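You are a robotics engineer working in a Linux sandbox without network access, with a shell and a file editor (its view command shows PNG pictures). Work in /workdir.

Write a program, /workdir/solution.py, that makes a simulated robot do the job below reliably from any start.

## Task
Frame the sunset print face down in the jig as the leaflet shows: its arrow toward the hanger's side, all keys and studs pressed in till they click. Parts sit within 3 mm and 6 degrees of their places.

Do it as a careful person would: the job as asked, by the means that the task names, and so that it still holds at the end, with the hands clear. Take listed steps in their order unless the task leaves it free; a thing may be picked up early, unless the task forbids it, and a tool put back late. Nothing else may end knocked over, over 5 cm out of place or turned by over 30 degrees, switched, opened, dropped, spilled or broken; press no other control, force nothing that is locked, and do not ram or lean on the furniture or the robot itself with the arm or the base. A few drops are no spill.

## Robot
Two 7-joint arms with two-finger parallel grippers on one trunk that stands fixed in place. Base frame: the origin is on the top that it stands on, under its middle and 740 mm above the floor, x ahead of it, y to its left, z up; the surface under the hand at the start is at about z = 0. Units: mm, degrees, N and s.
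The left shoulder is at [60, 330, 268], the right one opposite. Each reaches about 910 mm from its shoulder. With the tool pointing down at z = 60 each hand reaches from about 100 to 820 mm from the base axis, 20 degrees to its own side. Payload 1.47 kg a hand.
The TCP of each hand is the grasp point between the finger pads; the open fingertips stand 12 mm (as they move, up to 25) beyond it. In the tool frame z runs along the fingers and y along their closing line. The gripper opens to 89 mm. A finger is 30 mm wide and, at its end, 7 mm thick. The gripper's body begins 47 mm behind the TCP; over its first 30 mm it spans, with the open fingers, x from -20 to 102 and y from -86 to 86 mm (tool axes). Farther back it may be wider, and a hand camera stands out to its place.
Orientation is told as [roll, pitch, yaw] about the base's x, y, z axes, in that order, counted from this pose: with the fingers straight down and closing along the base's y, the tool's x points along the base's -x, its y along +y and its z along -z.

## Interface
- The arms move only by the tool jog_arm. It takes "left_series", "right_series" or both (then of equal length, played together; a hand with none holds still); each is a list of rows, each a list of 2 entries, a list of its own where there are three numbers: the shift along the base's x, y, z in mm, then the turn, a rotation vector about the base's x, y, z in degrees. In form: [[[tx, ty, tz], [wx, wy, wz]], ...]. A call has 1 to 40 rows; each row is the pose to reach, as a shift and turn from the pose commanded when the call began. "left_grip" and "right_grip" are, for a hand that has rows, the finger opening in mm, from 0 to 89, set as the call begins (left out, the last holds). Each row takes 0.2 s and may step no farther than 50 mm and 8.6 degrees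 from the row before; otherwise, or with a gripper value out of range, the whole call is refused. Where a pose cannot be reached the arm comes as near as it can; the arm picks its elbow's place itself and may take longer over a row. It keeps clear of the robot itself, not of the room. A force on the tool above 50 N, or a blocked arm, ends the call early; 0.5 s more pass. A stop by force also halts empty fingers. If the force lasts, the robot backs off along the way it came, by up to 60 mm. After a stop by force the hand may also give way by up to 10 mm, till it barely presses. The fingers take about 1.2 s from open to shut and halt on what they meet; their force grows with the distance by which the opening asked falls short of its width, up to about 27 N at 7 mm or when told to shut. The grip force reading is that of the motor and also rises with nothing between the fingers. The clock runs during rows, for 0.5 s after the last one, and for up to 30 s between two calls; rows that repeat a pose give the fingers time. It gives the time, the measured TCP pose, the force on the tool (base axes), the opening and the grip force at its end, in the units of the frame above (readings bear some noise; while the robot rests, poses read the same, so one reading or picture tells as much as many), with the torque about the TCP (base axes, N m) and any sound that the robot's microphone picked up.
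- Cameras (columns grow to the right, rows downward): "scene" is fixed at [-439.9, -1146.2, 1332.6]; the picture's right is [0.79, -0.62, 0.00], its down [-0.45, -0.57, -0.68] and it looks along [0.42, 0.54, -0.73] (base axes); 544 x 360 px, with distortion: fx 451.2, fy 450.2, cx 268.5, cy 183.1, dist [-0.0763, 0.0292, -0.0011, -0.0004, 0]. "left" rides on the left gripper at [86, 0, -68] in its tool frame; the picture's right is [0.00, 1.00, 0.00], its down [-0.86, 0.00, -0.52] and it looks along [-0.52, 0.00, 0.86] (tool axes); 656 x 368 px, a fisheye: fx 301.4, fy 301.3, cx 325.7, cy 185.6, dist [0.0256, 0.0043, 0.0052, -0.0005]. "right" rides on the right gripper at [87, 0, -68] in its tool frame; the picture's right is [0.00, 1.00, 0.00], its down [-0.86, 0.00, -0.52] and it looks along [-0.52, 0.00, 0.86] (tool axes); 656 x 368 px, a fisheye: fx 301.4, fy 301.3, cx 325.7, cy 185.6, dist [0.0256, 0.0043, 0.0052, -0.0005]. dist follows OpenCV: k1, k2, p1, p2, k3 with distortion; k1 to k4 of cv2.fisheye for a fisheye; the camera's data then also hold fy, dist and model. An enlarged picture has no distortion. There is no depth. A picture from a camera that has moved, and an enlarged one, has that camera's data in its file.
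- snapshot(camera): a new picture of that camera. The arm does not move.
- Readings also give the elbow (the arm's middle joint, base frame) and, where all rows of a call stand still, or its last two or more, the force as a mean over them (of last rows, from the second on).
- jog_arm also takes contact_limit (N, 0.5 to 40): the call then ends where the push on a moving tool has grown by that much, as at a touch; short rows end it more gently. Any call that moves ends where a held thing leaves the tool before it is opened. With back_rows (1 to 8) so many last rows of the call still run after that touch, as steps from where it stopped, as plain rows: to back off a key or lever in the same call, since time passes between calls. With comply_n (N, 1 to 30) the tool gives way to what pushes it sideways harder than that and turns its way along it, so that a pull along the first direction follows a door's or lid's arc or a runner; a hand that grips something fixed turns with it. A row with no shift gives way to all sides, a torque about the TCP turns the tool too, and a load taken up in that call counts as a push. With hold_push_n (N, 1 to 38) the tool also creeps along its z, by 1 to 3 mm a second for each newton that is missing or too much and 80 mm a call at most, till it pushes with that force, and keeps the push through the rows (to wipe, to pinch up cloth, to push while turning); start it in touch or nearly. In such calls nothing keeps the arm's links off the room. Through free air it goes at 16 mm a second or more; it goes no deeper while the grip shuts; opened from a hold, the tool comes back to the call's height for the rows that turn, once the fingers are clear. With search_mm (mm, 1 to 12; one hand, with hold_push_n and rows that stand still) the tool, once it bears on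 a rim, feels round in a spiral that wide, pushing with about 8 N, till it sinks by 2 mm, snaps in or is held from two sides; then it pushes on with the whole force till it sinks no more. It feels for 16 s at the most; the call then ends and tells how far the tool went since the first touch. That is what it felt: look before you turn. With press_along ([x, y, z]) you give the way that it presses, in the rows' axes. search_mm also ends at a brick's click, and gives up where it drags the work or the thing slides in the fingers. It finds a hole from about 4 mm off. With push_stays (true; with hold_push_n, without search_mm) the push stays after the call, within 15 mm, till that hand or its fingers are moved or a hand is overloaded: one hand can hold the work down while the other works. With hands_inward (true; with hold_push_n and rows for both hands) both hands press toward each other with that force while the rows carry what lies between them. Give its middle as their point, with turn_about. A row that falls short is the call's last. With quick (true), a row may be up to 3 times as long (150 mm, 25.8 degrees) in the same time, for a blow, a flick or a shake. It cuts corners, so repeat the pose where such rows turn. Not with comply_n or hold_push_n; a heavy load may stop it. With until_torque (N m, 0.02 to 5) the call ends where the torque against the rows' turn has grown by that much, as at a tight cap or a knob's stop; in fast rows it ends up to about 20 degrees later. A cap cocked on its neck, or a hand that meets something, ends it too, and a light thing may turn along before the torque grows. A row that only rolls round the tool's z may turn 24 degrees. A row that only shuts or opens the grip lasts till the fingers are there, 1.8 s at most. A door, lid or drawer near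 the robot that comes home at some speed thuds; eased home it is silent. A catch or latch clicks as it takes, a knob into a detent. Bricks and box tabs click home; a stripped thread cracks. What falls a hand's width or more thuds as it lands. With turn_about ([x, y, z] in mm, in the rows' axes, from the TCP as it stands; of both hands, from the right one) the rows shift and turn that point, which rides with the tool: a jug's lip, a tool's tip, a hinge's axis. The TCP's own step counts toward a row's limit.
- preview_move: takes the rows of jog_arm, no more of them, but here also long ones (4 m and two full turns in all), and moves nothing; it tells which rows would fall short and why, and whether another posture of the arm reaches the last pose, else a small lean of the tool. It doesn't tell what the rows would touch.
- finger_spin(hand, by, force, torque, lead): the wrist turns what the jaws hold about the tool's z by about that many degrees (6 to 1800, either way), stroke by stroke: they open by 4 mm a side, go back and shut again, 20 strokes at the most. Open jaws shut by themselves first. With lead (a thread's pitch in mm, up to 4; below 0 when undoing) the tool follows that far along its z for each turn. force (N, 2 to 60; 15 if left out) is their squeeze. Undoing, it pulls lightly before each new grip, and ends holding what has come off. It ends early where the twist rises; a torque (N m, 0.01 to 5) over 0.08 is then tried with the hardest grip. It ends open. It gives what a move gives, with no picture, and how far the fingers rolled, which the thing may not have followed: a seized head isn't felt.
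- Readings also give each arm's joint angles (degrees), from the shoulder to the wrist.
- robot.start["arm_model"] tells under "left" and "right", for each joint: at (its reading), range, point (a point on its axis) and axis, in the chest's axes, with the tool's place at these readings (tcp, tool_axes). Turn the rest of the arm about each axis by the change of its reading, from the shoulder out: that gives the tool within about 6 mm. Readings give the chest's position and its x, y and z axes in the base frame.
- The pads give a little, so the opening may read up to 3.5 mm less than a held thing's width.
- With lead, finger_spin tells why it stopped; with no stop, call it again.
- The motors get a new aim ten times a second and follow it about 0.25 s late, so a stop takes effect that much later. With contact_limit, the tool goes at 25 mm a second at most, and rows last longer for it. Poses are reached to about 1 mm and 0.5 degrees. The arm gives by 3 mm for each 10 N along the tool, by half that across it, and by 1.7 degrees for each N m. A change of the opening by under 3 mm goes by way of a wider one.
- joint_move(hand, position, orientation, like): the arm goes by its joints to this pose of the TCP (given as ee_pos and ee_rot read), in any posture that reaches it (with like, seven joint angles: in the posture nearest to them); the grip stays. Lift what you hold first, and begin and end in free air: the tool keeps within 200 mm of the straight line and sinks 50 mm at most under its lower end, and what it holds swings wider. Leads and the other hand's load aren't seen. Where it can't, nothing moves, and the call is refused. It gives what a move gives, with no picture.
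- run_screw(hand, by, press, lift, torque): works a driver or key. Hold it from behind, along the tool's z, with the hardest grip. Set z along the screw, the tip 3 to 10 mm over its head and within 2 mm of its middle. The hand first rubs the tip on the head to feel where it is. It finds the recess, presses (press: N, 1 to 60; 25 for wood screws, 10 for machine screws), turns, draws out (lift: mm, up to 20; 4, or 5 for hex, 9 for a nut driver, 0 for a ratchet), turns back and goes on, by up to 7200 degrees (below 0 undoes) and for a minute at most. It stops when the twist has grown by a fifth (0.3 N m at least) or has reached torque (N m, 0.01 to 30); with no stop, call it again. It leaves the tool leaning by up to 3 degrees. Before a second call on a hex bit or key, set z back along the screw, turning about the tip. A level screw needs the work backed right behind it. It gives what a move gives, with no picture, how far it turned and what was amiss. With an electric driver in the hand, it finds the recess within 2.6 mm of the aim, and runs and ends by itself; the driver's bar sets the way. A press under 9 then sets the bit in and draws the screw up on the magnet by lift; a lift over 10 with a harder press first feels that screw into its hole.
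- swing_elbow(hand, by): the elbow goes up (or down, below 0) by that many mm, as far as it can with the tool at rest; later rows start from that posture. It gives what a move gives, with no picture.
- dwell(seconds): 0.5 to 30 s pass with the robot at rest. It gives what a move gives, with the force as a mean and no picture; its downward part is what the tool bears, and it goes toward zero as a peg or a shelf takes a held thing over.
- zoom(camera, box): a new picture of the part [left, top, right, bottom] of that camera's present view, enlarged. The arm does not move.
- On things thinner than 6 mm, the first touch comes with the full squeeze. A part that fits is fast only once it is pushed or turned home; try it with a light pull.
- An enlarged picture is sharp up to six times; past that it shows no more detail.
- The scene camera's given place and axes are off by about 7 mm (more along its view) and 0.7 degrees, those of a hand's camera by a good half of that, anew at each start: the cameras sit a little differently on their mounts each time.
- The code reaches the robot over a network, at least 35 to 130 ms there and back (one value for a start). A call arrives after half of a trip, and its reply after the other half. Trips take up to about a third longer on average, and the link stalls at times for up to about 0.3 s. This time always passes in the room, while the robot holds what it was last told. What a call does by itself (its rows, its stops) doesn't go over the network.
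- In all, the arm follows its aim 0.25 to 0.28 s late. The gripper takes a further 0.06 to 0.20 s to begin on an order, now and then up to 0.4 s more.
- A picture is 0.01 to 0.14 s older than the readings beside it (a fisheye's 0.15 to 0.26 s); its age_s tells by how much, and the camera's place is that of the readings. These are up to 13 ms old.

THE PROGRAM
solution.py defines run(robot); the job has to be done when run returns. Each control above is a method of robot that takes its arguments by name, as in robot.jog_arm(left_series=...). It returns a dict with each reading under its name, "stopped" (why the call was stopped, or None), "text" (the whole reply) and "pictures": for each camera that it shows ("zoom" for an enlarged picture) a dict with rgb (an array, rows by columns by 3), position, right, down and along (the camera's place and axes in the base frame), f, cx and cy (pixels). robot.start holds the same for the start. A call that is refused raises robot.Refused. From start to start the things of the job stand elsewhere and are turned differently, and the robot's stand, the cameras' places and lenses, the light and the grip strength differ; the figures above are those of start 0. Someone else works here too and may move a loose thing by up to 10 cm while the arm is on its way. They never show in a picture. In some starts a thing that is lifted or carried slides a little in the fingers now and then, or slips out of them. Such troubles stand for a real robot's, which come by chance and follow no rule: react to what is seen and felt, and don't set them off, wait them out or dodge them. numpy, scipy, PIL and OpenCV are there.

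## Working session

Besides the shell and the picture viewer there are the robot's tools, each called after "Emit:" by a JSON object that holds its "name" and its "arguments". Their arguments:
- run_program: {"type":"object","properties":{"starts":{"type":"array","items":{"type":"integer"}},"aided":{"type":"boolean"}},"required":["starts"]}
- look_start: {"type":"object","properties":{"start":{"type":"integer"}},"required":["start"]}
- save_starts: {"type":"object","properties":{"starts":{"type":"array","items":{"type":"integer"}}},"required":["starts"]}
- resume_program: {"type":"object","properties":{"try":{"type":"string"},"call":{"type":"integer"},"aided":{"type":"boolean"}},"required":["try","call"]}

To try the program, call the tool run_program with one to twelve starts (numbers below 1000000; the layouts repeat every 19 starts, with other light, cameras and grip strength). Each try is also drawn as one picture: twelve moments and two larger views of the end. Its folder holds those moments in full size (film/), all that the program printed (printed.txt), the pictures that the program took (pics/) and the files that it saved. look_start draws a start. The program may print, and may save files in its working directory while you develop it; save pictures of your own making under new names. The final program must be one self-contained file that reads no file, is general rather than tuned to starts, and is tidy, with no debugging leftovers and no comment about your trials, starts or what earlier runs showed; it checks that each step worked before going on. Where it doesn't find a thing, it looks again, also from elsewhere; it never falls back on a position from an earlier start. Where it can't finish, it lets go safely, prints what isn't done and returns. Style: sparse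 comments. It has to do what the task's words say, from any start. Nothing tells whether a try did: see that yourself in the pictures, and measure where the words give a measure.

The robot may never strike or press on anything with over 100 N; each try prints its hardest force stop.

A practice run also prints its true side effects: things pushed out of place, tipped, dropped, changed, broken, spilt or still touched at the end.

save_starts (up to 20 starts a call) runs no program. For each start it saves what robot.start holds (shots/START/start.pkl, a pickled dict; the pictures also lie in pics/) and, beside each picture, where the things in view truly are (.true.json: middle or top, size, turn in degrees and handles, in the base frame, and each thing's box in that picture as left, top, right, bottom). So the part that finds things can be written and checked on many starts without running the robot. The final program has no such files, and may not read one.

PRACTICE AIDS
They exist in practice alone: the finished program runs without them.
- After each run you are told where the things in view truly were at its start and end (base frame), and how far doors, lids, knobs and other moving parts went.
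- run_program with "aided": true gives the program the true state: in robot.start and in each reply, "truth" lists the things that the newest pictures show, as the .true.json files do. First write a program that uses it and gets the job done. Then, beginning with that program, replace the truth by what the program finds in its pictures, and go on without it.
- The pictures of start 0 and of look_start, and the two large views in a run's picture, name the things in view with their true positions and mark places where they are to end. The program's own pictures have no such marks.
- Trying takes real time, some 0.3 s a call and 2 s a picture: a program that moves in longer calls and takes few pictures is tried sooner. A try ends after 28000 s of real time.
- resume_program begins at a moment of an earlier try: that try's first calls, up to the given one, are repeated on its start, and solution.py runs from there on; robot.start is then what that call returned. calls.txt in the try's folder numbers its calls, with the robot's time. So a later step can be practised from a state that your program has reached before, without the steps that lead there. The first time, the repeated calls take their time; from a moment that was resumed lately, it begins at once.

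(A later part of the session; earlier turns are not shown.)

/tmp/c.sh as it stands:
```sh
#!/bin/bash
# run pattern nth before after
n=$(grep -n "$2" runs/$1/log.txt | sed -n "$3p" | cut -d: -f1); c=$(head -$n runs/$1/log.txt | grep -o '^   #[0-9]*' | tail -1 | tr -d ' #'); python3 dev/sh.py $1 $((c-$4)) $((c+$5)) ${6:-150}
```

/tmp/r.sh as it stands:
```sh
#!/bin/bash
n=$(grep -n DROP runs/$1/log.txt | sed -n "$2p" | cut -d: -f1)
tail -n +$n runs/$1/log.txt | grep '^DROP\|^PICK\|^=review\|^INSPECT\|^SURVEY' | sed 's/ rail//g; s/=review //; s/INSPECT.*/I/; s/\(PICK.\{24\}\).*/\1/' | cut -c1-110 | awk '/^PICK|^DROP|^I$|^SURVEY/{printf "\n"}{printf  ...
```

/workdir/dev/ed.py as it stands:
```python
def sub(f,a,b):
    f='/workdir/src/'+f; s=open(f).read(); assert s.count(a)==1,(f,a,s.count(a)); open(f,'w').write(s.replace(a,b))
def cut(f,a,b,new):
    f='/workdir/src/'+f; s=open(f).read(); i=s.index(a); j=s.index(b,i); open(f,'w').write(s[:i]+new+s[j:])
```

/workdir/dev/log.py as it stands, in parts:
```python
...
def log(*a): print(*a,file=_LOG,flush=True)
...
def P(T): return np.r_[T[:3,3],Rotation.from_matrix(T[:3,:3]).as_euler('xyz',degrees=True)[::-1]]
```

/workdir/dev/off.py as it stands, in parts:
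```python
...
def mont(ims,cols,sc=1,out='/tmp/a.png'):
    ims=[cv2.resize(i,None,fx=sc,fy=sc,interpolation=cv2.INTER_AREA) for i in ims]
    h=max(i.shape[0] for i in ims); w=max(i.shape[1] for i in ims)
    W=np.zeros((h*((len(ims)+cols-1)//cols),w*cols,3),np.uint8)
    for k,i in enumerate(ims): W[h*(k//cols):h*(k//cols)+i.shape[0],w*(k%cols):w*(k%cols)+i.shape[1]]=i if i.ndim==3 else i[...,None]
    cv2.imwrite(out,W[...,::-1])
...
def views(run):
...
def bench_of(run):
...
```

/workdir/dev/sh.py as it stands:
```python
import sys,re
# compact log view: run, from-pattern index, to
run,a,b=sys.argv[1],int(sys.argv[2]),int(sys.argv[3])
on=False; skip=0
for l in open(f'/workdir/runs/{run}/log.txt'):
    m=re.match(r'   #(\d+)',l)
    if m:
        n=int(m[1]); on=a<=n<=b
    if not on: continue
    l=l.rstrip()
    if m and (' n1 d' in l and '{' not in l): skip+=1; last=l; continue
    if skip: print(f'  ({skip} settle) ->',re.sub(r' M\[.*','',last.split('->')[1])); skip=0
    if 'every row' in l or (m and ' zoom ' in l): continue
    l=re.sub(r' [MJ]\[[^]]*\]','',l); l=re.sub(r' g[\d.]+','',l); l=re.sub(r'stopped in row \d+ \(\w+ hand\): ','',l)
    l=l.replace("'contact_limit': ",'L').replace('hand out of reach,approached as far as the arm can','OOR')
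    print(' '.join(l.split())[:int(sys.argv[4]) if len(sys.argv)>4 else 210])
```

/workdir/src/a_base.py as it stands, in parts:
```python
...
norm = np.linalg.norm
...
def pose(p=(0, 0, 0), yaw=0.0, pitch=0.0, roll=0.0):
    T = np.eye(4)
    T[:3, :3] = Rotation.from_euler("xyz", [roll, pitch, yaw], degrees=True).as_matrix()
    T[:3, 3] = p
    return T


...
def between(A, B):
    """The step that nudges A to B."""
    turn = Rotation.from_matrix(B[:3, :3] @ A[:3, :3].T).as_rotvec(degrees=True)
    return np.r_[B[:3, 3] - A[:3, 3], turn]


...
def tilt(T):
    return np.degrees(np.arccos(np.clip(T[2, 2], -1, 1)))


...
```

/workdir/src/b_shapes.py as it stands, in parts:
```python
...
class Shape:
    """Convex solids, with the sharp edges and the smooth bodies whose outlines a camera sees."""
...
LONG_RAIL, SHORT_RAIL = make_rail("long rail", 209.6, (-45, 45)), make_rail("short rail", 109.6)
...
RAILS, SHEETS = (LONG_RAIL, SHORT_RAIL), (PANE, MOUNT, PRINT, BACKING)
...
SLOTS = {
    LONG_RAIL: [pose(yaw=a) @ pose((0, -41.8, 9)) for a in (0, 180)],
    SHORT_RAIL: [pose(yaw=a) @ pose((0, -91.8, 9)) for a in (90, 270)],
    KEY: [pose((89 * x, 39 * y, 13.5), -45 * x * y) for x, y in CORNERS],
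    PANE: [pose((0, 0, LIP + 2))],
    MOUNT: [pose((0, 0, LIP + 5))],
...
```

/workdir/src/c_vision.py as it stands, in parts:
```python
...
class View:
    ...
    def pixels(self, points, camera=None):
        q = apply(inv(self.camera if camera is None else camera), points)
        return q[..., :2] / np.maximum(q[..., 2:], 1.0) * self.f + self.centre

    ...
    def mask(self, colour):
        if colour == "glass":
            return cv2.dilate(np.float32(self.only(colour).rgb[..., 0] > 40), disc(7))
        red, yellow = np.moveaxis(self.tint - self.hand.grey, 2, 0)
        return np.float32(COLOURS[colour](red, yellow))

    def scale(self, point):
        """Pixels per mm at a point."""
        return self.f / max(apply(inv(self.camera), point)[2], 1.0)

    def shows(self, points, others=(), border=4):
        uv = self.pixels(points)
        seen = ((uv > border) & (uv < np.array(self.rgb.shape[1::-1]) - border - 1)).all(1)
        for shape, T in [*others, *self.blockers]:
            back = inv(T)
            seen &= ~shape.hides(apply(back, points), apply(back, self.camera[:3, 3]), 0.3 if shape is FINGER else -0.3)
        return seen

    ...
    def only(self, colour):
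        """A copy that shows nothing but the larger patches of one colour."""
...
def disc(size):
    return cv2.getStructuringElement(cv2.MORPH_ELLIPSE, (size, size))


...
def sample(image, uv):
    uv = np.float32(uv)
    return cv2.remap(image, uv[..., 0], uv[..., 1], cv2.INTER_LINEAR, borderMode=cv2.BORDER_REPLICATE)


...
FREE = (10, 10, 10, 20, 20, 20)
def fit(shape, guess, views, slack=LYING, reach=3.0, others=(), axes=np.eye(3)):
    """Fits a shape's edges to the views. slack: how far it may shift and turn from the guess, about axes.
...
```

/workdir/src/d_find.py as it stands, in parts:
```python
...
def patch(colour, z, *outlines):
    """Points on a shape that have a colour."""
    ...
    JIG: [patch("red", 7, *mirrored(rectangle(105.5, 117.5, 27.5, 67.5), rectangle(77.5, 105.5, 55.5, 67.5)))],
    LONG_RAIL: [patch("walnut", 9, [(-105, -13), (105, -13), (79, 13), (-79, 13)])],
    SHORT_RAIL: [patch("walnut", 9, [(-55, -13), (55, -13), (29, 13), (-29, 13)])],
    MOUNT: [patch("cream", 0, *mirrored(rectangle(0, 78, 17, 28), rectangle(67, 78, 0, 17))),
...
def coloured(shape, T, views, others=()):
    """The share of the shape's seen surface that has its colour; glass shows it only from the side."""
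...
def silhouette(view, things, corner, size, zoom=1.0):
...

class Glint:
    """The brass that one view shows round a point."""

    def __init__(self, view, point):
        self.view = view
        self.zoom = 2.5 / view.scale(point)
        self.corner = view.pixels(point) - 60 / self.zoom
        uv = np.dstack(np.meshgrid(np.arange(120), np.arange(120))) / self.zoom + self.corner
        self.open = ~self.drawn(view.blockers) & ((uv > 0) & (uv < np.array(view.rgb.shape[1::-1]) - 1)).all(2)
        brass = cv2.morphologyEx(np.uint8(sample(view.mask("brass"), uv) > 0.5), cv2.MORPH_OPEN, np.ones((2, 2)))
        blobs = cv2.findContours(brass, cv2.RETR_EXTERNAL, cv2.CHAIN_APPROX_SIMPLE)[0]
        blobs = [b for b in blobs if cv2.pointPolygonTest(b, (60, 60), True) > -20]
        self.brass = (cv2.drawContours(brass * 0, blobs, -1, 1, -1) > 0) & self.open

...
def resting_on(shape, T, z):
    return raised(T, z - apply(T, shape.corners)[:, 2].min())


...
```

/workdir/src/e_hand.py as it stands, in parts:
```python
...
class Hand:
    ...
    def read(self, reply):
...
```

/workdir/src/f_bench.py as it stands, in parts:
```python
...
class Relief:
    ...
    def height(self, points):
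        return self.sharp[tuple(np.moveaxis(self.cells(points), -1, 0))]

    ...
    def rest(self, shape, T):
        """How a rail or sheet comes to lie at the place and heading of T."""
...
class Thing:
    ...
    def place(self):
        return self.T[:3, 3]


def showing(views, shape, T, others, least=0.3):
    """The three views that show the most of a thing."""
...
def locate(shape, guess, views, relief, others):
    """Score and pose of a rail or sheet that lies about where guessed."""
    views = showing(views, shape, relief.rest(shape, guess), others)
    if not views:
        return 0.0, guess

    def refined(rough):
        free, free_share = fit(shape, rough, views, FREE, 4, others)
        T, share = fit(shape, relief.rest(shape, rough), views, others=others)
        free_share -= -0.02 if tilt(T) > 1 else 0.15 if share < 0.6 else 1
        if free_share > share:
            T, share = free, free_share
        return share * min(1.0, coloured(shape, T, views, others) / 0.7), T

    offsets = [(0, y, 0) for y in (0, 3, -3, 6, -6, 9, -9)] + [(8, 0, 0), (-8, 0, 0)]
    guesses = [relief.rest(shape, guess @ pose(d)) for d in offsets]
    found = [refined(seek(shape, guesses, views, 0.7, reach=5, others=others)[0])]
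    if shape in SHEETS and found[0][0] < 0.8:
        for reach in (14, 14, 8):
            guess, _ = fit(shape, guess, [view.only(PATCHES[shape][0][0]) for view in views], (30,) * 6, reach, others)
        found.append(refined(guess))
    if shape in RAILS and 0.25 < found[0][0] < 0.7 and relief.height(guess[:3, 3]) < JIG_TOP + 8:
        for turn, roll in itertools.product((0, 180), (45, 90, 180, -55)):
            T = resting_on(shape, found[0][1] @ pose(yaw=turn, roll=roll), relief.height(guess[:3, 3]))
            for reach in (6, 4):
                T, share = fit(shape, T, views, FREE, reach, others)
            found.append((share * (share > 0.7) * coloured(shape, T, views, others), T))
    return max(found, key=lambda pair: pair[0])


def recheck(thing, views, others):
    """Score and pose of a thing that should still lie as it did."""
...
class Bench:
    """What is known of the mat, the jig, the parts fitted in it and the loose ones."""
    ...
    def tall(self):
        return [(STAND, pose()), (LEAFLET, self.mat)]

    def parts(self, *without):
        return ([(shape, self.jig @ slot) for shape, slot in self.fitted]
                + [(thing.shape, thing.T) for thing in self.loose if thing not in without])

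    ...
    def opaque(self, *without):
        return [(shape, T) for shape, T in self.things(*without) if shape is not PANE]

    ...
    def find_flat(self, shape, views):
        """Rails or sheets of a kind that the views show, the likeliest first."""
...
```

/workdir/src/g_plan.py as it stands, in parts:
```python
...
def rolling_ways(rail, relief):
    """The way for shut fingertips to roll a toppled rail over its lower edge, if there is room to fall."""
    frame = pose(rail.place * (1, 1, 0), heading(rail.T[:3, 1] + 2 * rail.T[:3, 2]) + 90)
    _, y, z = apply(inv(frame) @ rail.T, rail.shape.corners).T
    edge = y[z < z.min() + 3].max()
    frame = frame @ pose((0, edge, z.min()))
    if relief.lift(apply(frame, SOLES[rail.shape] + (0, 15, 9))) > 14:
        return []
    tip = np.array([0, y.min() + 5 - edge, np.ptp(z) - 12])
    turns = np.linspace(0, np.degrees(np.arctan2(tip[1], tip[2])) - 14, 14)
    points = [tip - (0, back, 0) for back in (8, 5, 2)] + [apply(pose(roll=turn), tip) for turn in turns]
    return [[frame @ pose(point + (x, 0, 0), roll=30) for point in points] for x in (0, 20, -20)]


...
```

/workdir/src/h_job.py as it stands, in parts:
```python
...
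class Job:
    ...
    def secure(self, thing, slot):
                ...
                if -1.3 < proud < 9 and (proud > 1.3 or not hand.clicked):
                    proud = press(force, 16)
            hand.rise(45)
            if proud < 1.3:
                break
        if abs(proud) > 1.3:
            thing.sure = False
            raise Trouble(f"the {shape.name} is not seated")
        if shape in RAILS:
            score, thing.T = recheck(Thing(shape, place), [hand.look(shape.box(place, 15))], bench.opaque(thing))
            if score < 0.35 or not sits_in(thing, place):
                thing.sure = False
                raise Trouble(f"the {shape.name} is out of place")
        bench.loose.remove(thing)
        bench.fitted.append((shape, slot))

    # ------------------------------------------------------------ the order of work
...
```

```bash
cd /workdir; /tmp/c.sh 023_start156 "=best_push" 3 4 0 150; /tmp/c.sh 023_start156 "=best_push" 4 3 0 150; for s in 154:2 155:2 156:1 156:2 157:1 159:2 160:1 160:2; do echo "== $s"; /tmp/r.sh 023_start${s%:*} ${s#*:} 24 | sed 's/<\(key\|stud\|backing\|print\|mount\|pane\)[^|]*//g; s/ s[01] f[0-9]>//g; s/\.[0-9]*//g; s/  */ /g; s/ -> /:/g; s/[][<]//g' | sed '/^PICK *$/,$d; /^PICK  *|/,$d' | awk 'NR>2&&/^DROP/{exit}{print}' | tr '\n' ' ' | sed 's/PICK [^|]*|/P/g; s/short/S/g; s/long/L/g; s/  */ /g'; echo; done
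```

```text
  (2 settle) ->  [257.9,-15.8,56.7] [30.2,0.0,-97.9] F[0.1,0.2,0.2]
#294 t705 r n14 d[ 0. 0. -20.] {L2} -> [258.0,-15.6,46.1] [30.2,-0.1,-97.9] F[-0.4,0.2,-0.3] o0.3 touch
#295 t706 r n17 d[42.3 -5.8 10.5] {L7} -> [257.9,-15.5,45.8] [30.2,0.0,-97.9] F[0.2,-0.6,0.0] o0.3 touch
#296 t708 r n6 d[ 0. 0. 30.] -> [257.2,-16.3,75.2] [30.2,0.0,-97.9] F[0.5,-0.8,0.4] o0.3
=best_push [269. -17. 15. -98. 0. 30.] 17 True
INSPECT <short rail [287.6 -20.5 17.6 -96.4 0.7 179.4] s0 f1>
  (1 settle) ->  [256.4,-35.0,55.3] [30.2,-0.1,-99.1] F[0.8,0.4,-0.4]
#307 t737 r n14 d[ 0. 0. -20.] {L2} -> [256.6,-35.1,45.6] [30.2,-0.1,-99.1] F[-0.2,0.6,0.0] o0.0 touch
#308 t741 r n17 d[42.1 -6.7 10.9] {L7} -> [298.1,-42.4,57.3] [30.2,-0.1,-99.1] F[-0.6,1.4,-0.1] o0.0
#309 t743 r n6 d[ 0. 0. 30.] -> [298.5,-42.9,87.3] [30.1,-0.1,-99.1] F[-0.1,-0.6,0.9] o0.0
=best_push [268. -37. 15. -99. 0. 30.] 17 True
INSPECT <short rail [331.9 -28. 17.5 -97.7 0.7 179.5] s0 f1>
== 154:2
 DROP S 398 -14 60 171 -0 0 448 | v38 v39:S 389 -58 17 170 -0 179 | P I | v44 v45:S 389 -58 18 -9 -0 0 | P v47 v48:S 389 -61 17 170 0 -179 | I | v49 v50:S 389 -61 17 170 -0 179 | P I | v51 v52:S 388 -65 17 -9 -0 1 | P v54 v55:S 408 80 47 -173 -10 40 | I | v56 v57:S 292 73 37 85 -0 96 | v58 v59: | I | v60 v61: | v62 v63:S 388 -67 17 169 -0 179 | I | v64 v65:S 387 -68 18 -9 -0 0 | P v67 v68:S 406 97 42 -3 0 -129 | I | v69 v70: | v71 v72:S 387 -66 21 -17 10 91 | I | v73 v74:S 387 -70 18 -10 -0 0 | P v76 v77:S 421 104 32 170 4 -12 | I | v78 v79: | v80 v81: | SURVEY | v82 v83 v84 v85 v86 v87 v88 v89:| I | v90 v91:| I | v92 v93: | v94 v95:S 387 -72 18 -10 -0 0 | P I | v96 v97:S 372 -76 17 160 -0 178 | P I | v98 v99: | v100 v101:| 
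== 155:2
 DROP S 329 144 60 -91 -0 0 468 | v38 v39:S 316 143 21 -91 -1 89 | P I | v44 v45:S 315 142 19 -91 -0 90 | P I | v48 v49: | v50 v51:S 327 -156 21 -90 -1 89 | I | v52 v53: | v54 v55:S 327 -156 21 -90 -1 89 | I | v56 v57:S 327 -157 21 -90 0 90 | P I | v58 v59:S 349 -157 18 -90 -0 0 | P 
== 156:1
 DROP L 331 -14 57 -90 -0 -0 138 | v18 v19:L 315 -16 22 -90 0 90 | P I | v24 v25:L 319 10 24 -89 -0 -0 | v26 v27: | I | v28 v29:L 316 -23 21 -90 0 90 | v30 v31: | I | v32 v33:L 316 -16 22 -90 -0 90 | P I | v36 v37:L 261 -63 21 -89 0 89 | P I | v38 v39:L 283 -63 17 -90 -0 0 | P P 
== 156:2
 DROP S 330 -23 59 -95 -0 0 581 | v46 v47:S 290 -20 17 83 -0 3 | P I | v52 v53:S 290 -20 17 -96 0 179 | P I | v54 v55:S 292 -20 17 -97 0 179 | P I | v56 v57: | v58 v59:S 321 -23 22 -96 -0 90 | I | v60 v61:S 321 -23 21 -96 -0 90 | P I | v64 v65: | v66 v67:| I | v68 v69: | v70 v71:| I | v72 v73: | v74 v75:S 255 109 17 -90 1 104 | I | v76 v77:S 258 111 21 -90 -0 90 | P I | v78 v79:S 202 102 21 -97 -0 90 | v80 v81: | I | v82 v83: | v84 v85:| I | v86 v87:| v88 v89:| SURVEY | v90 v91 v92 v93 v94 v95 v96 v97:| SURVEY | v98 v99 v100 v101 v102 v103 v104 v105:| I | v106 v107: | v108 v109:S 202 102 21 -97 0 89 | I | v110 v111: | v112 v113:S 401 -66 36 -177 3 99 | I | v114 v115: | v116 v117:| SURVEY | v118 v119 v120 v121 v122 v123 v124 v125:| 
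== 157:1
 DROP L 328 239 50 -87 0 -0 142 | v18 v19:L 305 238 21 -86 -0 89 | I | v20 v21:L 305 238 21 -86 -0 89 | P I | v24 v25:L 263 136 21 135 -0 90 | P I | v26 v27:L 277 -176 15 73 -3 1 | P I | v32 v33:L 256 78 21 134 0 90 | v34 v35: | I | v36 v37:L 256 77 22 134 0 90 | P I | v38 v39:L 249 70 22 133 0 42 | P I | v40 v41:L 257 78 22 133 0 90 | P I | v42 v43:L 257 78 22 133 0 90 | P I | v44 v45:L 250 70 22 130 0 40 | P I | v46 v47:L 256 74 22 129 0 28 | P P 
== 159:2
 DROP S 330 139 60 -93 0 0 426 | v38 v39:S 318 138 21 -95 0 89 | P I | v44 v45:S 318 137 21 -95 0 90 | P I | v48 v49: | v50 v51:S 327 -155 21 -90 0 90 | I | v52 v53: | v54 v55:S 327 -154 20 -90 0 90 | I | v56 v57: | v58 v59:S 327 -155 21 -90 0 90 | I | v60 v61:S 327 -155 22 -90 0 89 | P I | v62 v63:S 327 -154 21 -89 -0 90 | P I | v64 v65:S 349 -154 18 -89 -0 0 | P 
== 160:1
 DROP L 430 -18 57 -0 -0 0 130 | v18 v19:L 195 -11 37 84 -4 -37 | I | v20 v21:L 165 27 41 -86 -0 -30 | v22 v23:L 157 11 33 -87 0 17 | I | v24 v25:L 153 12 31 -87 0 19 | P v27 v28: | I | v29 v30:L 151 19 12 -87 0 17 | P v33 v34:L 159 26 12 -89 0 25 L 416 -18 35 -2 2 92 | I | v35 v36:L 192 31 31 -87 -1 -29 | v37 v38: | I | v39 v40: | v41 v42: | I | v43 v44:L 160 26 12 -89 0 22 | P SURVEY | v49 v50 v51 v52 v53 v54 v55 v56:| I | v57 v58:L 430 -31 21 -0 -0 91 | P I | v61 v62:L 259 124 21 -89 -0 90 | P I | v63 v64:L 281 123 17 -89 -0 0 | P P 
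== 160:2
 DROP S 327 80 60 -90 0 -0 946 | v71 v72:S 285 79 18 -89 1 177 | P I | v77 v78:S 285 79 17 -89 0 179 | P I | v79 v80:S 286 79 17 -90 0 179 | P I | v81 v82: | v83 v84:S 309 77 18 92 0 -0 | I | v85 v86: | v87 v88:S 444 138 46 90 -0 -6 | I | v89 v90: | v91 v92: | SURVEY | v93 v94 v95 v96 v97 v98 v99 v100:| I | v101 v102: | v103 v104:S 316 79 22 -88 -0 90 | I | v105 v106:S 317 79 22 -88 -0 90 | P I | v109 v110:S 258 125 21 -90 -0 90 | P I | v111 v112:S 280 124 18 -90 -0 0 | P 
```

```bash
cd /workdir; cat > /tmp/p1.py <<'E'
exec(open('/workdir/dev/off.py').read())
ims=[]
for run,ids in (('023_start161',(83,84)),('023_start158',(62,63,84,85))):
    V=views(run)
    for i in ids:
        v=V[i]; ims+=[np.uint8(v.rgb),np.uint8(v.only('walnut').rgb*2.5)]
mont(ims,4,0.45)
E
OMP_NUM_THREADS=1 python3 /tmp/p1.py
```

```text
(no output)
```

View /tmp/a.png

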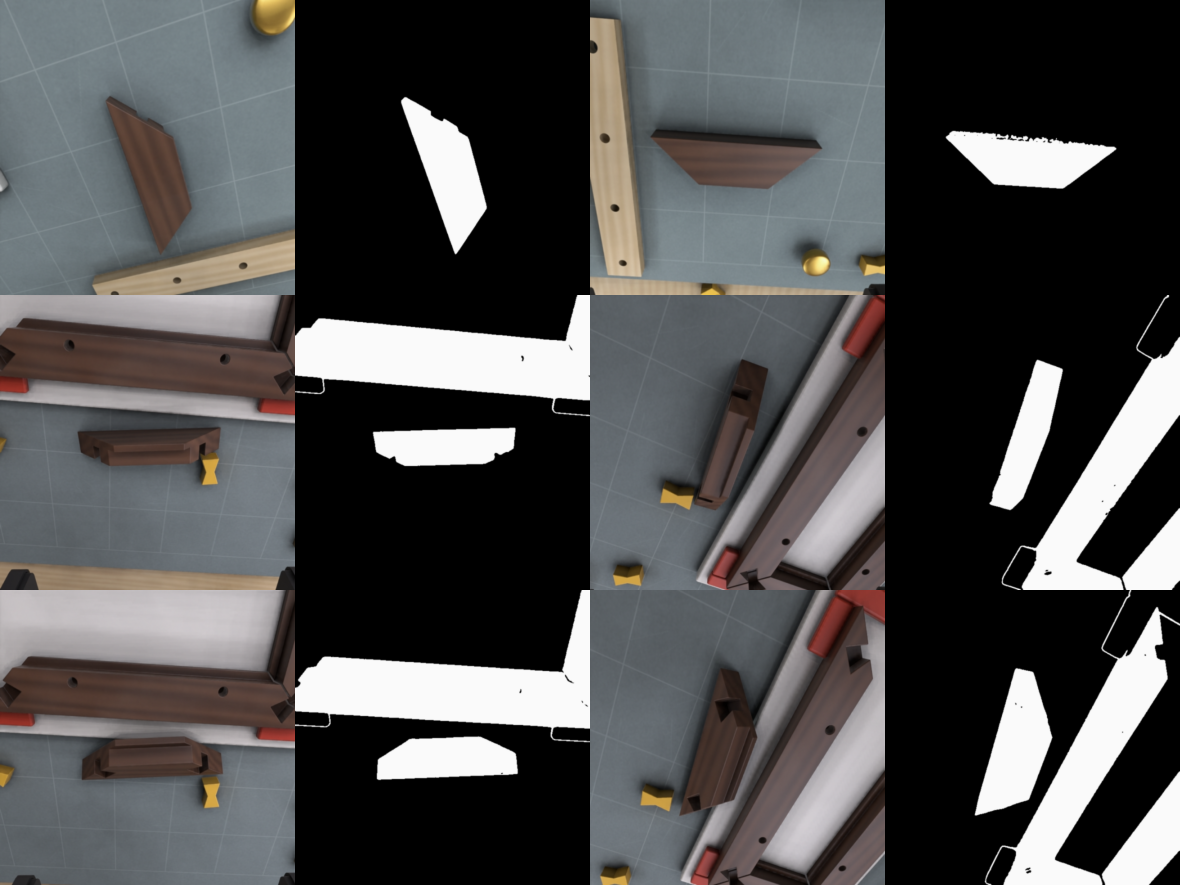

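```bash
cd /workdir; cat > dev/railset.py <<'E'
exec(open('/workdir/dev/off.py').read())
import time
S,L=SHORT_RAIL,LONG_RAIL
CASES=[
(161,S,(267.5,-160.1,18,0,0,180),[79,81,83,85]),(161,S,(377.5,-97.7,21.3,-0.4,0.4,163.5),[67,69]),
(158,S,(312,109.3,22,-83.9,0,90),[48,56,62,64,66]),(158,S,(324.2,110.5,24.6,-84.2,0.4,44.8),[80,82,84,86,88]),
(154,S,(389.3,-58.7,18,170.3,0,180),[38,44]),(154,S,(387.8,-68,18,170,0,180),[54,62,64]),
(155,S,(327.3,-157,22,-90.3,0,90),[48,50]),
(156,L,(316,-16.6,22,-90.1,0,90),[18,24,28]),(156,S,(290.7,-20.2,18,-96.4,0,180),[46,52]),(156,S,(258.2,111.2,22,-90,0,90),[64,66,74]),
(156,S,(202.5,102.9,22,-97.6,0,90),[78,82,84]),
(157,L,(249.5,70.8,22.1,133.9,0.1,42.8),[38]),(157,L,(256.2,74.6,22.9,129.4,0,28.4),[46]),(157,L,(277.3,-176.1,15,73.3,-3.3,1.1),[26]),
(159,S,(327.1,-155.2,22,-90,0,90),[48]),(159,S,(349.6,-154.9,18,-89.8,0,0),[64]),
(160,L,(430.3,-31.3,22,-0.4,0,90),[18,57]),(160,L,(160,26.9,12.8,-89.9,0.2,22.5),[33,39,43]),(160,S,(317,79.3,22,-88.6,0,90),[81,83,85,87]),
(153,L,(381.5,-138.3,28.9,175.6,0.2,36.4),[18]),(153,L,(77.7,34.7,9,105.8,0,0),[24]),
]
def cases(part=0,of=1):
    for n,(s,sh,p,ids) in enumerate(CASES):
        if n%of!=part: continue
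        run=f'023_start{s}'; V=views(run); T=pose(p[:3],*p[3:])
        for i in ids:
            b=bench_of(run); vs=[V[i],V[i+1]]
            def ok(t,least):
                seen=showing(vs,t.shape,t.T,b.tall(),0.15)
                return seen and recheck(t,seen,b.tall())[0]>least and norm(between(t.T,recheck(t,seen,b.tall())[1])[:3])<3
            b.loose=[t for t in b.loose if t.shape not in RAILS or (norm(t.place-T[:3,3])>15 and ok(t,0.5))]
            b.fitted=[(r,sl) for r in RAILS for sl in SLOTS[r] if ok(Thing(r,b.jig@sl),0.35)]
            yield f'{s} v{i} {sh.name[0]}{p[5]:.0f}',b,sh,T,vs
E
cat > /tmp/v1.py <<'E'
exec(open('/workdir/dev/railset.py').read())
H={r:Shape('h',[r.corners],smooth=[r.corners],spacing=2.0) for r in RAILS}
for name,b,sh,T,vs in cases(int(sys.argv[1]),2):
    F,share=fit(sh,T,vs,FREE,2,b.opaque()); G,hs=fit(H[sh],T,[v.only('walnut') for v in vs],FREE,3,b.opaque())
    ious=[]
    for v in vs:
        size=v.rgb.shape[:2]; d=silhouette(v,[(sh,F)],0,size); known=silhouette(v,[x for x in b.parts() if x[0] in RAILS]+v.blockers,0,size)
        near=(cv2.dilate(np.uint8(d),disc(int(16*v.scale(T[:3,3]))|1))>0)&~known; m=v.mask('walnut')>0
        ious.append((d&m&near).sum()/max(1,((d|m)&near).sum()))
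    print(name,'share %.2f d%.1f hull %.2f d%.1f col %.2f'%(share,norm(between(T,F)),hs,norm(between(T,G)),coloured(sh,F,vs,b.opaque())),np.round(ious,2),len(b.fitted),flush=True)
E
export OMP_NUM_THREADS=1; time (python3 /tmp/v1.py 0 > /tmp/o0 & python3 /tmp/v1.py 1 > /tmp/o1; wait); cat /tmp/o0 /tmp/o1
```

```text
161 v79 s180 share 0.54 d2.5 hull 0.69 d4.9 col 0.92 [0.95 0.87] 0
161 v81 s180 share 0.69 d3.0 hull 0.68 d2.1 col 0.89 [0.84 0.93] 2
161 v83 s180 share 0.63 d2.8 hull 0.63 d7.0 col 0.91 [0.95 0.86] 0
161 v85 s180 share 0.70 d3.4 hull 0.68 d2.7 col 0.88 [0.84 0.93] 2
158 v48 s90 share 0.91 d0.3 hull 0.92 d1.2 col 0.93 [0.92 0.95] 2
158 v56 s90 share 0.93 d0.5 hull 0.91 d1.1 col 0.97 [0.92 0.91] 2
158 v62 s90 share 0.64 d1.0 hull 0.65 d1.0 col 0.86 [0.94 0.95] 3
158 v64 s90 share 0.91 d0.4 hull 0.92 d0.7 col 0.82 [0.93 0.93] 3
158 v66 s90 share 0.55 d1.5 hull 0.67 d1.3 col 0.86 [0.94 0.94] 1
154 v38 s180 share 0.88 d1.3 hull 0.89 d2.3 col 0.97 [0.94 0.91] 2
154 v44 s180 share 0.94 d1.7 hull 0.74 d3.9 col 0.00 [0.96 0.96] 1
155 v48 s90 share 0.66 d0.5 hull 0.82 d1.6 col 0.94 [0.95 0.95] 0
155 v50 s90 share 0.93 d1.1 hull 0.96 d1.2 col 0.90 [0.94 0.93] 3
156 v46 s180 share 1.00 d1.8 hull 0.81 d1.8 col 0.00 [0.95 0.96] 2
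156 v52 s180 share 0.92 d1.0 hull 0.84 d1.1 col 0.99 [0.97 0.97] 1
156 v78 s90 share 0.80 d0.5 hull 0.91 d1.4 col 0.94 [0.95 0.95] 1
156 v82 s90 share 0.63 d0.8 hull 0.77 d1.5 col 0.99 [0.95 0.96] 0
156 v84 s90 share 0.81 d0.8 hull 0.92 d1.3 col 0.90 [0.92 0.93] 3
157 v46 l28 share 0.82 d0.0 hull 0.96 d0.4 col 1.00 [0.97 0.97] 0
159 v48 s90 share 0.65 d1.2 hull 0.69 d1.5 col 0.88 [0.96 0.95] 0
160 v18 l90 share 0.86 d1.0 hull 0.69 d1.2 col 0.72 [0.86 0.96] 0
160 v57 l90 share 0.90 d1.4 hull 0.66 d1.7 col 0.93 [0.88 0.96] 1
160 v81 s90 share 0.67 d1.0 hull 0.60 d1.1 col 0.81 [0.94 0.96] 2
160 v83 s90 share 0.91 d1.2 hull 0.90 d1.3 col 0.78 [0.93 0.93] 3
160 v85 s90 share 0.72 d0.9 hull 0.66 d1.6 col 0.92 [0.94 0.96] 2
160 v87 s90 share 0.92 d1.3 hull 0.83 d1.7 col 0.84 [0.93 0.93] 3
153 v24 l0 share 0.90 d1.7 hull 0.89 d1.4 col 0.97 [0.97 0.95] 0
161 v67 s164 share 0.72 d3.9 hull 0.67 d6.9 col 0.99 [0.95 0.91] 2
161 v69 s164 share 0.73 d0.1 hull 0.49 d4.6 col 0.99 [0.8  0.82] 0
158 v80 s45 share 0.75 d0.4 hull 0.87 d0.7 col 1.00 [0.97 0.97] 3
158 v82 s45 share 0.91 d1.0 hull 0.97 d1.5 col 1.00 [0.96 0.96] 3
158 v84 s45 share 0.67 d0.5 hull 0.84 d0.7 col 1.00 [0.96 0.97] 2
158 v86 s45 share 0.86 d0.5 hull 0.92 d0.8 col 1.00 [0.96 0.95] 3
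158 v88 s45 share 0.82 d2.2 hull 0.96 d1.7 col 0.62 [0.96 0.93] 3
154 v54 s180 share 0.95 d1.5 hull 0.81 d2.0 col 0.00 [0.95 0.95] 3
154 v62 s180 share 0.88 d1.3 hull 0.79 d3.2 col 0.95 [0.94 0.95] 3
154 v64 s180 share 0.94 d1.2 hull 0.82 d1.5 col 0.00 [0.97 0.97] 1
156 v18 l90 share 0.86 d0.2 hull 0.91 d1.3 col 0.93 [0.96 0.94] 0
156 v24 l90 share 0.79 d0.9 hull 0.73 d1.1 col 0.82 [0.94 0.93] 1
156 v28 l90 share 0.83 d0.6 hull 0.84 d1.0 col 0.80 [0.94 0.94] 1
156 v64 s90 share 0.69 d1.0 hull 0.89 d1.2 col 0.94 [0.96 0.95] 1
156 v66 s90 share 0.90 d1.6 hull 0.95 d1.8 col 0.88 [0.93 0.91] 3
156 v74 s90 share 0.85 d2.1 hull 0.94 d3.3 col 0.96 [0.94 0.88] 3
157 v38 l43 share 0.58 d0.2 hull 0.91 d11.1 col 1.00 [0.85 0.97] 1
157 v26 l1 share 0.92 d0.1 hull 0.87 d2.2 col 0.98 [0.97 0.95] 0
159 v64 s0 share 0.98 d1.0 hull 0.81 d1.7 col 0.99 [0.96 0.95] 0
160 v33 l22 share 0.83 d3.4 hull 0.88 d2.9 col 1.00 [0.96 0.96] 0
160 v39 l22 share 0.64 d0.7 hull 0.87 d3.0 col 1.00 [0.95 0.97] 0
160 v43 l22 share 0.72 d0.1 hull 0.90 d2.7 col 1.00 [0.96 0.97] 0
153 v18 l36 share 0.40 d6.3 hull 0.25 d12.1 col 0.87 [0.5  0.59] 0
real	8m26.289s
user	15m54.209s
sys	0m18.853s
```

```bash
cd /workdir; python3 - <<'E'
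exec(open('/workdir/dev/ed.py').read())
sub('d_find.py','LONG_RAIL: [patch("walnut", 9,','LONG_RAIL: [patch("walnut", 5,')
sub('d_find.py','SHORT_RAIL: [patch("walnut", 9,','SHORT_RAIL: [patch("walnut", 5,')
sub('d_find.py','class Glint:','''def walnut_overlap(rail, T, views, others):
    """How well a rail's silhouette matches the walnut round it that no other rail explains."""
    both, either, size = 0, 1, (260, 260)
    for view in views:
        zoom = 1 / view.scale(T[:3, 3])
        corner = view.pixels(T[:3, 3]) - 130 / zoom
        uv = np.dstack(np.meshgrid(*map(np.arange, size))) / zoom + corner
        drawn = silhouette(view, [(rail, T)], corner, size, zoom)
        known = silhouette(view, [pair for pair in others if pair[0] in RAILS] + view.blockers, corner, size, zoom)
        near = (cv2.dilate(np.uint8(drawn), disc(17)) > cv2.dilate(np.uint8(known), disc(5))) & view.holds(uv)
        walnut = sample(view.only("walnut").rgb, uv)[..., 0] > 50
        both += (near & drawn & walnut).sum()
        either += (near & (drawn | walnut)).sum() + 0.02 * (drawn & known).sum()
    return both / either


HULLS = {rail: Shape(rail.name, [rail.corners], smooth=[rail.corners]) for rail in RAILS}


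def toppled_poses(rail, guess, floor, views, others):
    """The poses near a guess that best explain a rail's silhouettes."""
    outlines, poses = [view.only("walnut") for view in views], []
    for turn, roll in itertools.product((0, 180), (0, 45, 90, 135, 180, -45)):
        T = resting_on(rail, guess @ pose(yaw=turn, roll=roll), floor)
        for reach, slack in ((14, (20, 20, 10, 1, 1, 20)), (6, FREE)):
            T, _ = fit(HULLS[rail], T, outlines, slack, reach, others)
        poses.append(T)
    return sorted(poses, key=lambda T: -walnut_overlap(rail, T, views, others))[:3]


class Glint:''')
sub('d_find.py','''& ((uv > 0) & (uv < np.array(view.rgb.shape[1::-1]) - 1)).all(2)''','& view.holds(uv)')
sub('c_vision.py','''    def shows(self, points, others=(), border=4):
        uv = self.pixels(points)
        seen = ((uv > border) & (uv < np.array(self.rgb.shape[1::-1]) - border - 1)).all(1)
''','''    def holds(self, uv, border=0):
        return ((uv > border) & (uv < np.array(self.rgb.shape[1::-1]) - border - 1)).all(-1)

    def shows(self, points, others=()):
        seen = self.holds(self.pixels(points), 4)
''')
cut('f_bench.py','    if shape in RAILS and 0.25 <','    return max(found, key','''    if shape in RAILS:
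        score, T = found[0]
        if score < 0.85 and walnut_overlap(shape, T, views, others) > 0.35:
            for rough in toppled_poses(shape, guess, relief.height(guess[:3, 3]), views, others):
                found.append(fit(shape, rough, views, FREE, 2, others)[::-1])
        found = [(score * np.interp(walnut_overlap(shape, T, views, others), (0.5, 0.85, 0.95), (0, 0.9, 1.05)), T)
                 for score, T in found]
''')
E
grep -n "border" src/*.py | head; cat > /tmp/v2.py <<'E'
exec(open('/workdir/dev/railset.py').read())
_l=locate; R=[]
def locate(*a): r=_l(*a); R.append(r); return r
for name,b,sh,T,vs in cases(int(sys.argv[1]),2):
    if len(sys.argv)>2 and not any(k in name for k in sys.argv[2:]): continue
    R.clear(); t0=time.time(); t=next(b.find_flat(sh,vs),None)
    good=lambda X: norm(between(T,X)/(1,1,1,2,2,2))<5
    print(name,'OK' if t and good(t.T) else 'BAD '+str(t and P(t.T).round()),'%.2f/%.2f'%(max([s for s,X in R if good(X)]+[0]),max([s for s,X in R if not good(X)]+[0])),len(R),'%ds'%(time.time()-t0),flush=True)
E
export OMP_NUM_THREADS=1; time (timeout 500 python3 /tmp/v2.py 0 > /tmp/o0 & timeout 500 python3 /tmp/v2.py 1 > /tmp/o1; wait); cat /tmp/o0 /tmp/o1
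```

```text
src/c_vision.py:49:    def holds(self, uv, border=0):
src/c_vision.py:50:        return ((uv > border) & (uv < np.array(self.rgb.shape[1::-1]) - border - 1)).all(-1)
src/c_vision.py:89:    return cv2.remap(image, uv[..., 0], uv[..., 1], cv2.INTER_LINEAR, borderMode=cv2.BORDER_REPLICATE)
src/d_find.py:85:            score = score + cv2.filter2D(colours, -1, kernel, borderType=cv2.BORDER_CONSTANT)
161 v79 s180 OK 0.59/0.26 16 60s
161 v81 s180 OK 0.64/0.00 12 30s
161 v83 s180 OK 0.57/0.23 16 57s
161 v85 s180 OK 0.65/0.00 15 38s
158 v48 s90 OK 0.90/0.00 3 10s
158 v56 s90 OK 0.91/0.00 3 10s
158 v62 s90 OK 0.65/0.00 9 32s
158 v64 s90 OK 0.89/0.00 2 10s
158 v66 s90 OK 0.55/0.00 13 33s
154 v38 s180 OK 0.88/0.00 2 6s
154 v44 s180 OK 0.96/0.00 2 7s
155 v48 s90 OK 0.70/0.42 16 43s
155 v50 s90 OK 0.93/0.00 2 8s
156 v46 s180 OK 1.01/0.00 2 8s
156 v52 s180 OK 0.95/0.00 2 7s
156 v78 s90 OK 0.80/0.00 2 6s
156 v82 s90 OK 0.64/0.32 16 39s
156 v84 s90 OK 0.80/0.00 2 8s
157 v46 l28 OK 0.88/0.00 2 13s
159 v48 s90 OK 0.65/0.33 16 35s
160 v18 l90 OK 0.83/0.00 2 10s
161 v67 s164 BAD [378. -99.  24.  -0.   3. 151.] 0.00/0.74 3 10s
161 v69 s164 BAD [319.  16.  31. -91.   3.  -2.] 0.56/0.91 16 54s
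158 v80 s45 OK 0.78/0.00 2 9s
158 v82 s45 OK 0.95/0.00 2 9s
158 v84 s45 OK 0.69/0.00 9 24s
158 v86 s45 OK 0.89/0.00 2 9s
158 v88 s45 OK 0.81/0.00 1 5s
154 v54 s180 OK 0.98/0.00 2 8s
154 v62 s180 OK 0.90/0.00 2 10s
154 v64 s180 OK 0.99/0.00 2 9s
156 v18 l90 OK 0.88/0.00 2 13s
156 v24 l90 OK 0.79/0.00 1 10s
156 v28 l90 OK 0.83/0.00 1 9s
156 v64 s90 OK 0.71/0.45 16 44s
156 v66 s90 OK 0.88/0.14 2 11s
156 v74 s90 OK 0.83/0.00 1 7s
157 v38 l43 BAD [250.  71.  25. 134.  -0.  55.] 0.00/0.80 2 12s
157 v26 l1 OK 0.99/0.00 2 7s
159 v64 s0 OK 0.98/0.00 2 6s
160 v33 l22 OK 0.90/0.25 2 6s
160 v39 l22 OK 0.78/0.00 2 9s
160 v43 l22 BAD [160.  27.  13.  90.  -0. 158.] 0.00/0.79 2 12s
153 v18 l36 BAD [ 383. -131.   23.   -4.   -0.   91.] 0.00/0.83 4 13s
real	8m20.022s
user	13m27.066s
sys	0m14.890s
```

```bash
cd /workdir; cat > /tmp/v3.py <<'E'
exec(open('/workdir/dev/railset.py').read())
def both(name,sh,T,vs,others):
    out=[]
    for X in (T,T@pose(pitch=180)):
        best=(0,0)
        for pre in (0,1):
            Y=fit(HULLS[sh],X,[v.only('walnut') for v in vs],FREE,6,others)[0] if pre else X
            F,s=fit(sh,Y,vs,FREE,2,others); best=max(best,(s,walnut_overlap(sh,F,vs,others)))
        out.append('%.2f %.2f'%best)
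    print(name,' | '.join(out),flush=True)
if sys.argv[1]=='0':
    CASES=[c for c in CASES if abs(c[2][5]-90)>58]
    for name,b,sh,T,vs in cases(): both(name,sh,T,vs,b.opaque())
else:
    import re
    for s in (153,154,157,158,160,161):
        run=f'023_start{s}'; V=views(run); b=bench_of(run); sv=[V[i] for i in range(8)]; fin={}
        for l in open(f'runs/{run}/log.txt'):
            m=re.match(r'   #\d+ t\d+ ([lr]) ',l)
            if m: side={'l':'left','r':'right'}[m[1]]
            m=re.match(r'=calibrate -> \[\[(.*?)\]',l)
            if m: p=np.array(m[1].split(),float); fin[side]=pose(p[:3],*p[3:])
        for v in sv:
            g=next(V[i].hand for i in range(8,16,4) if V[i].hand.side==v.hand.side); v.hand.mount=fin[v.hand.side]; v.hand.grey=g.grey
        for t in b.loose:
            if t.shape in RAILS: both(f'{s} {t.shape.name[0]} {t.place.round()}',t.shape,t.T,showing(sv,t.shape,t.T,b.opaque(t)),b.opaque(*b.loose))
E
export OMP_NUM_THREADS=1; time (timeout 300 python3 /tmp/v3.py 0 > /tmp/o0 & timeout 300 python3 /tmp/v3.py 1 > /tmp/o1; wait); cat /tmp/o0 /tmp/o1
```

```text
161 v79 s180 0.54 0.88 | 0.50 0.85
161 v81 s180 0.69 0.86 | 0.58 0.81
161 v83 s180 0.63 0.87 | 0.50 0.85
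161 v85 s180 0.70 0.86 | 0.58 0.86
161 v67 s164 0.72 0.91 | 0.68 0.89
161 v69 s164 0.73 0.79 | 0.51 0.78
154 v38 s180 0.88 0.91 | 0.62 0.87
154 v44 s180 0.94 0.93 | 0.61 0.88
154 v54 s180 0.95 0.94 | 0.67 0.90
154 v62 s180 0.88 0.93 | 0.64 0.88
154 v64 s180 0.94 0.95 | 0.62 0.89
156 v46 s180 1.00 0.93 | 0.71 0.90
156 v52 s180 0.92 0.94 | 0.62 0.89
157 v46 l28 0.82 0.95 | 0.67 0.93
157 v26 l1 0.92 0.95 | 0.81 0.90
159 v64 s0 0.98 0.92 | 0.78 0.88
160 v33 l22 0.83 0.95 | 0.61 0.92
160 v39 l22 0.74 0.95 | 0.59 0.93
160 v43 l22 0.72 0.96 | 0.77 0.94
153 v24 l0 0.90 0.94 | 0.73 0.86
153 l [121. -69.   9.] 0.94 0.91 | 0.78 0.82
153 l [205.  15.  18.] 0.78 0.93 | 0.73 0.93
153 s [ 503. -266.   18.] 0.98 0.94 | 0.90 0.94
153 s [ 438. -168.   18.] 0.92 0.91 | 0.81 0.88
154 l [ 88. 148.   9.] 0.95 0.92 | 0.81 0.83
154 l [205.  15.  18.] 0.77 0.93 | 0.81 0.90
154 s [ 490. -252.   18.] 0.93 0.91 | 0.75 0.86
154 s [ 440. -139.   18.] 0.92 0.92 | 0.70 0.86
157 l [ 278. -176.   15.] 0.92 0.93 | 0.85 0.89
157 l [270. 215.  18.] 0.80 0.94 | 0.65 0.91
157 s [442.  23.  18.] 0.84 0.91 | 0.73 0.85
157 s [442. -47.  18.] 0.90 0.91 | 0.72 0.85
Traceback (most recent call last):
  File "/tmp/v3.py", line 26, in <module>
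    if t.shape in RAILS: both(f'{s} {t.shape.name[0]} {t.place.round()}',t.shape,t.T,showing(sv,t.shape,t.T,b.opaque(t)),b.opaque(*b.loose))
                         ~~~~^^^^^^^^^^^^^^^^^^^^^^^^^^^^^^^^^^^^^^^^^^^^^^^^^^^^^^^^^^^^^^^^^^^^^^^^^^^^^^^^^^^^^^^^^^^^^^^^^^^^^^^^^^^^^^^
  File "/tmp/v3.py", line 8, in both
    F,s=fit(sh,Y,vs,FREE,2,others); best=max(best,(s,walnut_overlap(sh,F,vs,others)))
        ~~~^^^^^^^^^^^^^^^^^^^^^^^
  File "src/c_vision.py", line 154, in fit
    weights = np.concatenate([e[3] for e in found])
ValueError: need at least one array to concatenate

real	0m24.985s
user	0m35.246s
sys	0m2.068s
```

```bash
cd /workdir; python3 - <<'E'
exec(open('/workdir/dev/ed.py').read())
cut('f_bench.py','    def refined(rough):','    offsets = [(0, y, 0)','''    def rated(T, share):
        if shape in SHEETS:
            return share * min(1.0, coloured(shape, T, views, others) / 0.7), T
        plain = 0.85 if tilt(T) > 130 else 1.0  # the underside has fewer edges to match
        return share * plain * np.interp(walnut_overlap(shape, T, views, others), (0.5, 0.85, 0.95), (0, 1, 1.15)), T

    def refined(rough):
        free, free_share = fit(shape, rough, views, FREE, 4, others)
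        T, share = fit(shape, relief.rest(shape, rough), views, others=others)
        free_share -= -0.02 if tilt(T) > 1 else 0.15 if share < 0.6 else 1
        return rated(free, free_share) if free_share > share else rated(T, share)

''')
cut('f_bench.py','    if shape in RAILS:\n        score, T = found[0]','    return max(found, key','''    if shape in RAILS and found[0][0] < 0.8 and walnut_overlap(shape, found[0][1], views, others) > 0.35:
        poses = toppled_poses(shape, guess, relief.height(guess[:3, 3]), views, others)
        found += [rated(*fit(shape, T, views, FREE, 2, others)) for T in poses]
''')
sub('g_plan.py','SOLES[rail.shape] + (0, 15, 9))) > 14:','SOLES[rail.shape] + (0, 15, 9))) > 5:')
sub('g_plan.py','for back in (8, 5, 2)]','for back in (16, 12, 8, 5, 2)]')
E
cat > /tmp/v4.py <<'E'
exec(open('/workdir/dev/railset.py').read())
import re
runs=[f'023_start{s}' for s in range(153,163)]+sorted(r[5:] for r in glob.glob('runs/01[78]_*') if int(r.split('start')[1])%19 in (0,*range(11,19)))
for run in runs[int(sys.argv[1])::2]:
    V=views(run); sv=[V[i] for i in range(8)]; fin={}; first=None
    for l in open(f'runs/{run}/log.txt'):
        m=re.match(r'   #\d+ t\d+ ([lr]) ',l)
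        if m: side={'l':'left','r':'right'}[m[1]]
        m=re.match(r'=calibrate -> \[\[(.*?)\]',l)
        if m: p=np.array(m[1].split(),float); fin[side]=pose(p[:3],*p[3:])
        if l.startswith('=review') and first is None: first=[(n,np.array(p.split(),float),s) for n,p,s in re.findall(r'<(\w+) rail \[(.*?)\] s(\d)',l)]
    for v in sv:
        g=next(V[i].hand for i in range(8,16,4) if V[i].hand.side==v.hand.side); v.hand.mount=fin[v.hand.side]; v.hand.grey=g.grey
    b=Bench(sv); t0=time.time(); out=[]
    for r in RAILS:
        for t in itertools.islice(b.find_flat(r,sv),2):
            b.loose.append(t); d,s=min(((norm(between(t.T,pose(p[:3],*p[3:]))),s) for n,p,s in first),default=(99,'-')); out.append(f'{d:.1f} s{s}>{int(t.sure)}'+(str(P(t.T).round()) if d>3 else ''))
    print(run,len(first),out,'%ds'%(time.time()-t0),flush=True)
E
export OMP_NUM_THREADS=1; time (timeout 550 python3 /tmp/v4.py 0 > /tmp/o0 & timeout 550 python3 /tmp/v4.py 1 > /tmp/o1; wait); cat /tmp/o0 /tmp/o1
```

```text
023_start153 4 ['0.1 s1>1', '0.1 s1>1', '0.1 s1>1', '0.1 s1>1'] 14s
023_start155 4 ['0.1 s1>1', '0.1 s1>1', '0.1 s1>1', '0.1 s1>1'] 20s
023_start157 4 ['0.1 s0>0', '1.0 s1>1', '0.1 s1>1', '0.1 s1>1'] 18s
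023_start159 4 ['0.1 s1>1', '1.4 s1>0', '0.1 s1>1', '1.6 s1>0'] 15s
023_start161 4 ['1.3 s1>1', '0.1 s0>0', '0.1 s1>1', '0.1 s1>1'] 45s
017_start106 4 ['0.1 s1>1', '2.4 s1>0', '0.1 s1>1', '0.1 s1>1'] 16s
017_start113 4 ['0.1 s1>1', '0.2 s0>0', '0.1 s1>1', '0.0 s1>1'] 21s
018_start113 4 ['0.1 s1>1', '0.1 s0>0', '0.1 s1>1', '0.1 s1>1'] 17s
018_start127 4 ['1.7 s1>0', '0.1 s1>1', '0.1 s1>1', '0.1 s1>1'] 14s
018_start131 4 ['2.6 s1>0', '1.4 s1>1', '0.1 s1>1', '0.1 s1>1'] 17s
023_start154 4 ['0.1 s1>1', '1.0 s1>1', '0.1 s1>1', '0.1 s1>1'] 21s
023_start156 4 ['0.1 s1>1', '0.1 s1>1', '0.1 s1>1', '0.1 s1>1'] 15s
023_start158 4 ['0.1 s0>0', '358.6 s1>1[175. 145.  18. -90.  -0.   0.]', '0.1 s1>1', '0.1 s1>1'] 18s
023_start160 4 ['0.1 s1>1', '0.1 s0>0', '0.0 s1>1', '0.1 s1>1'] 12s
023_start162 4 ['0.1 s1>1', '62.1 s1>1[205.  65.  17. -90.   0.   1.]', '0.1 s1>1', '0.1 s1>1'] 13s
017_start107 4 ['2.3 s1>0', '0.1 s1>1', '0.3 s0>0', '0.1 s1>1'] 14s
017_start95 4 ['0.1 s1>1', '1.1 s1>1', '0.1 s0>0', '0.1 s1>1'] 10s
018_start114 4 ['0.1 s1>1', '1.2 s1>1', '0.1 s1>1', '0.1 s0>0'] 15s
018_start128 4 ['0.1 s1>1', '0.1 s1>1', '0.1 s1>1', '0.1 s1>1'] 18s
real	3m57.650s
user	6m33.989s
sys	0m13.782s
```

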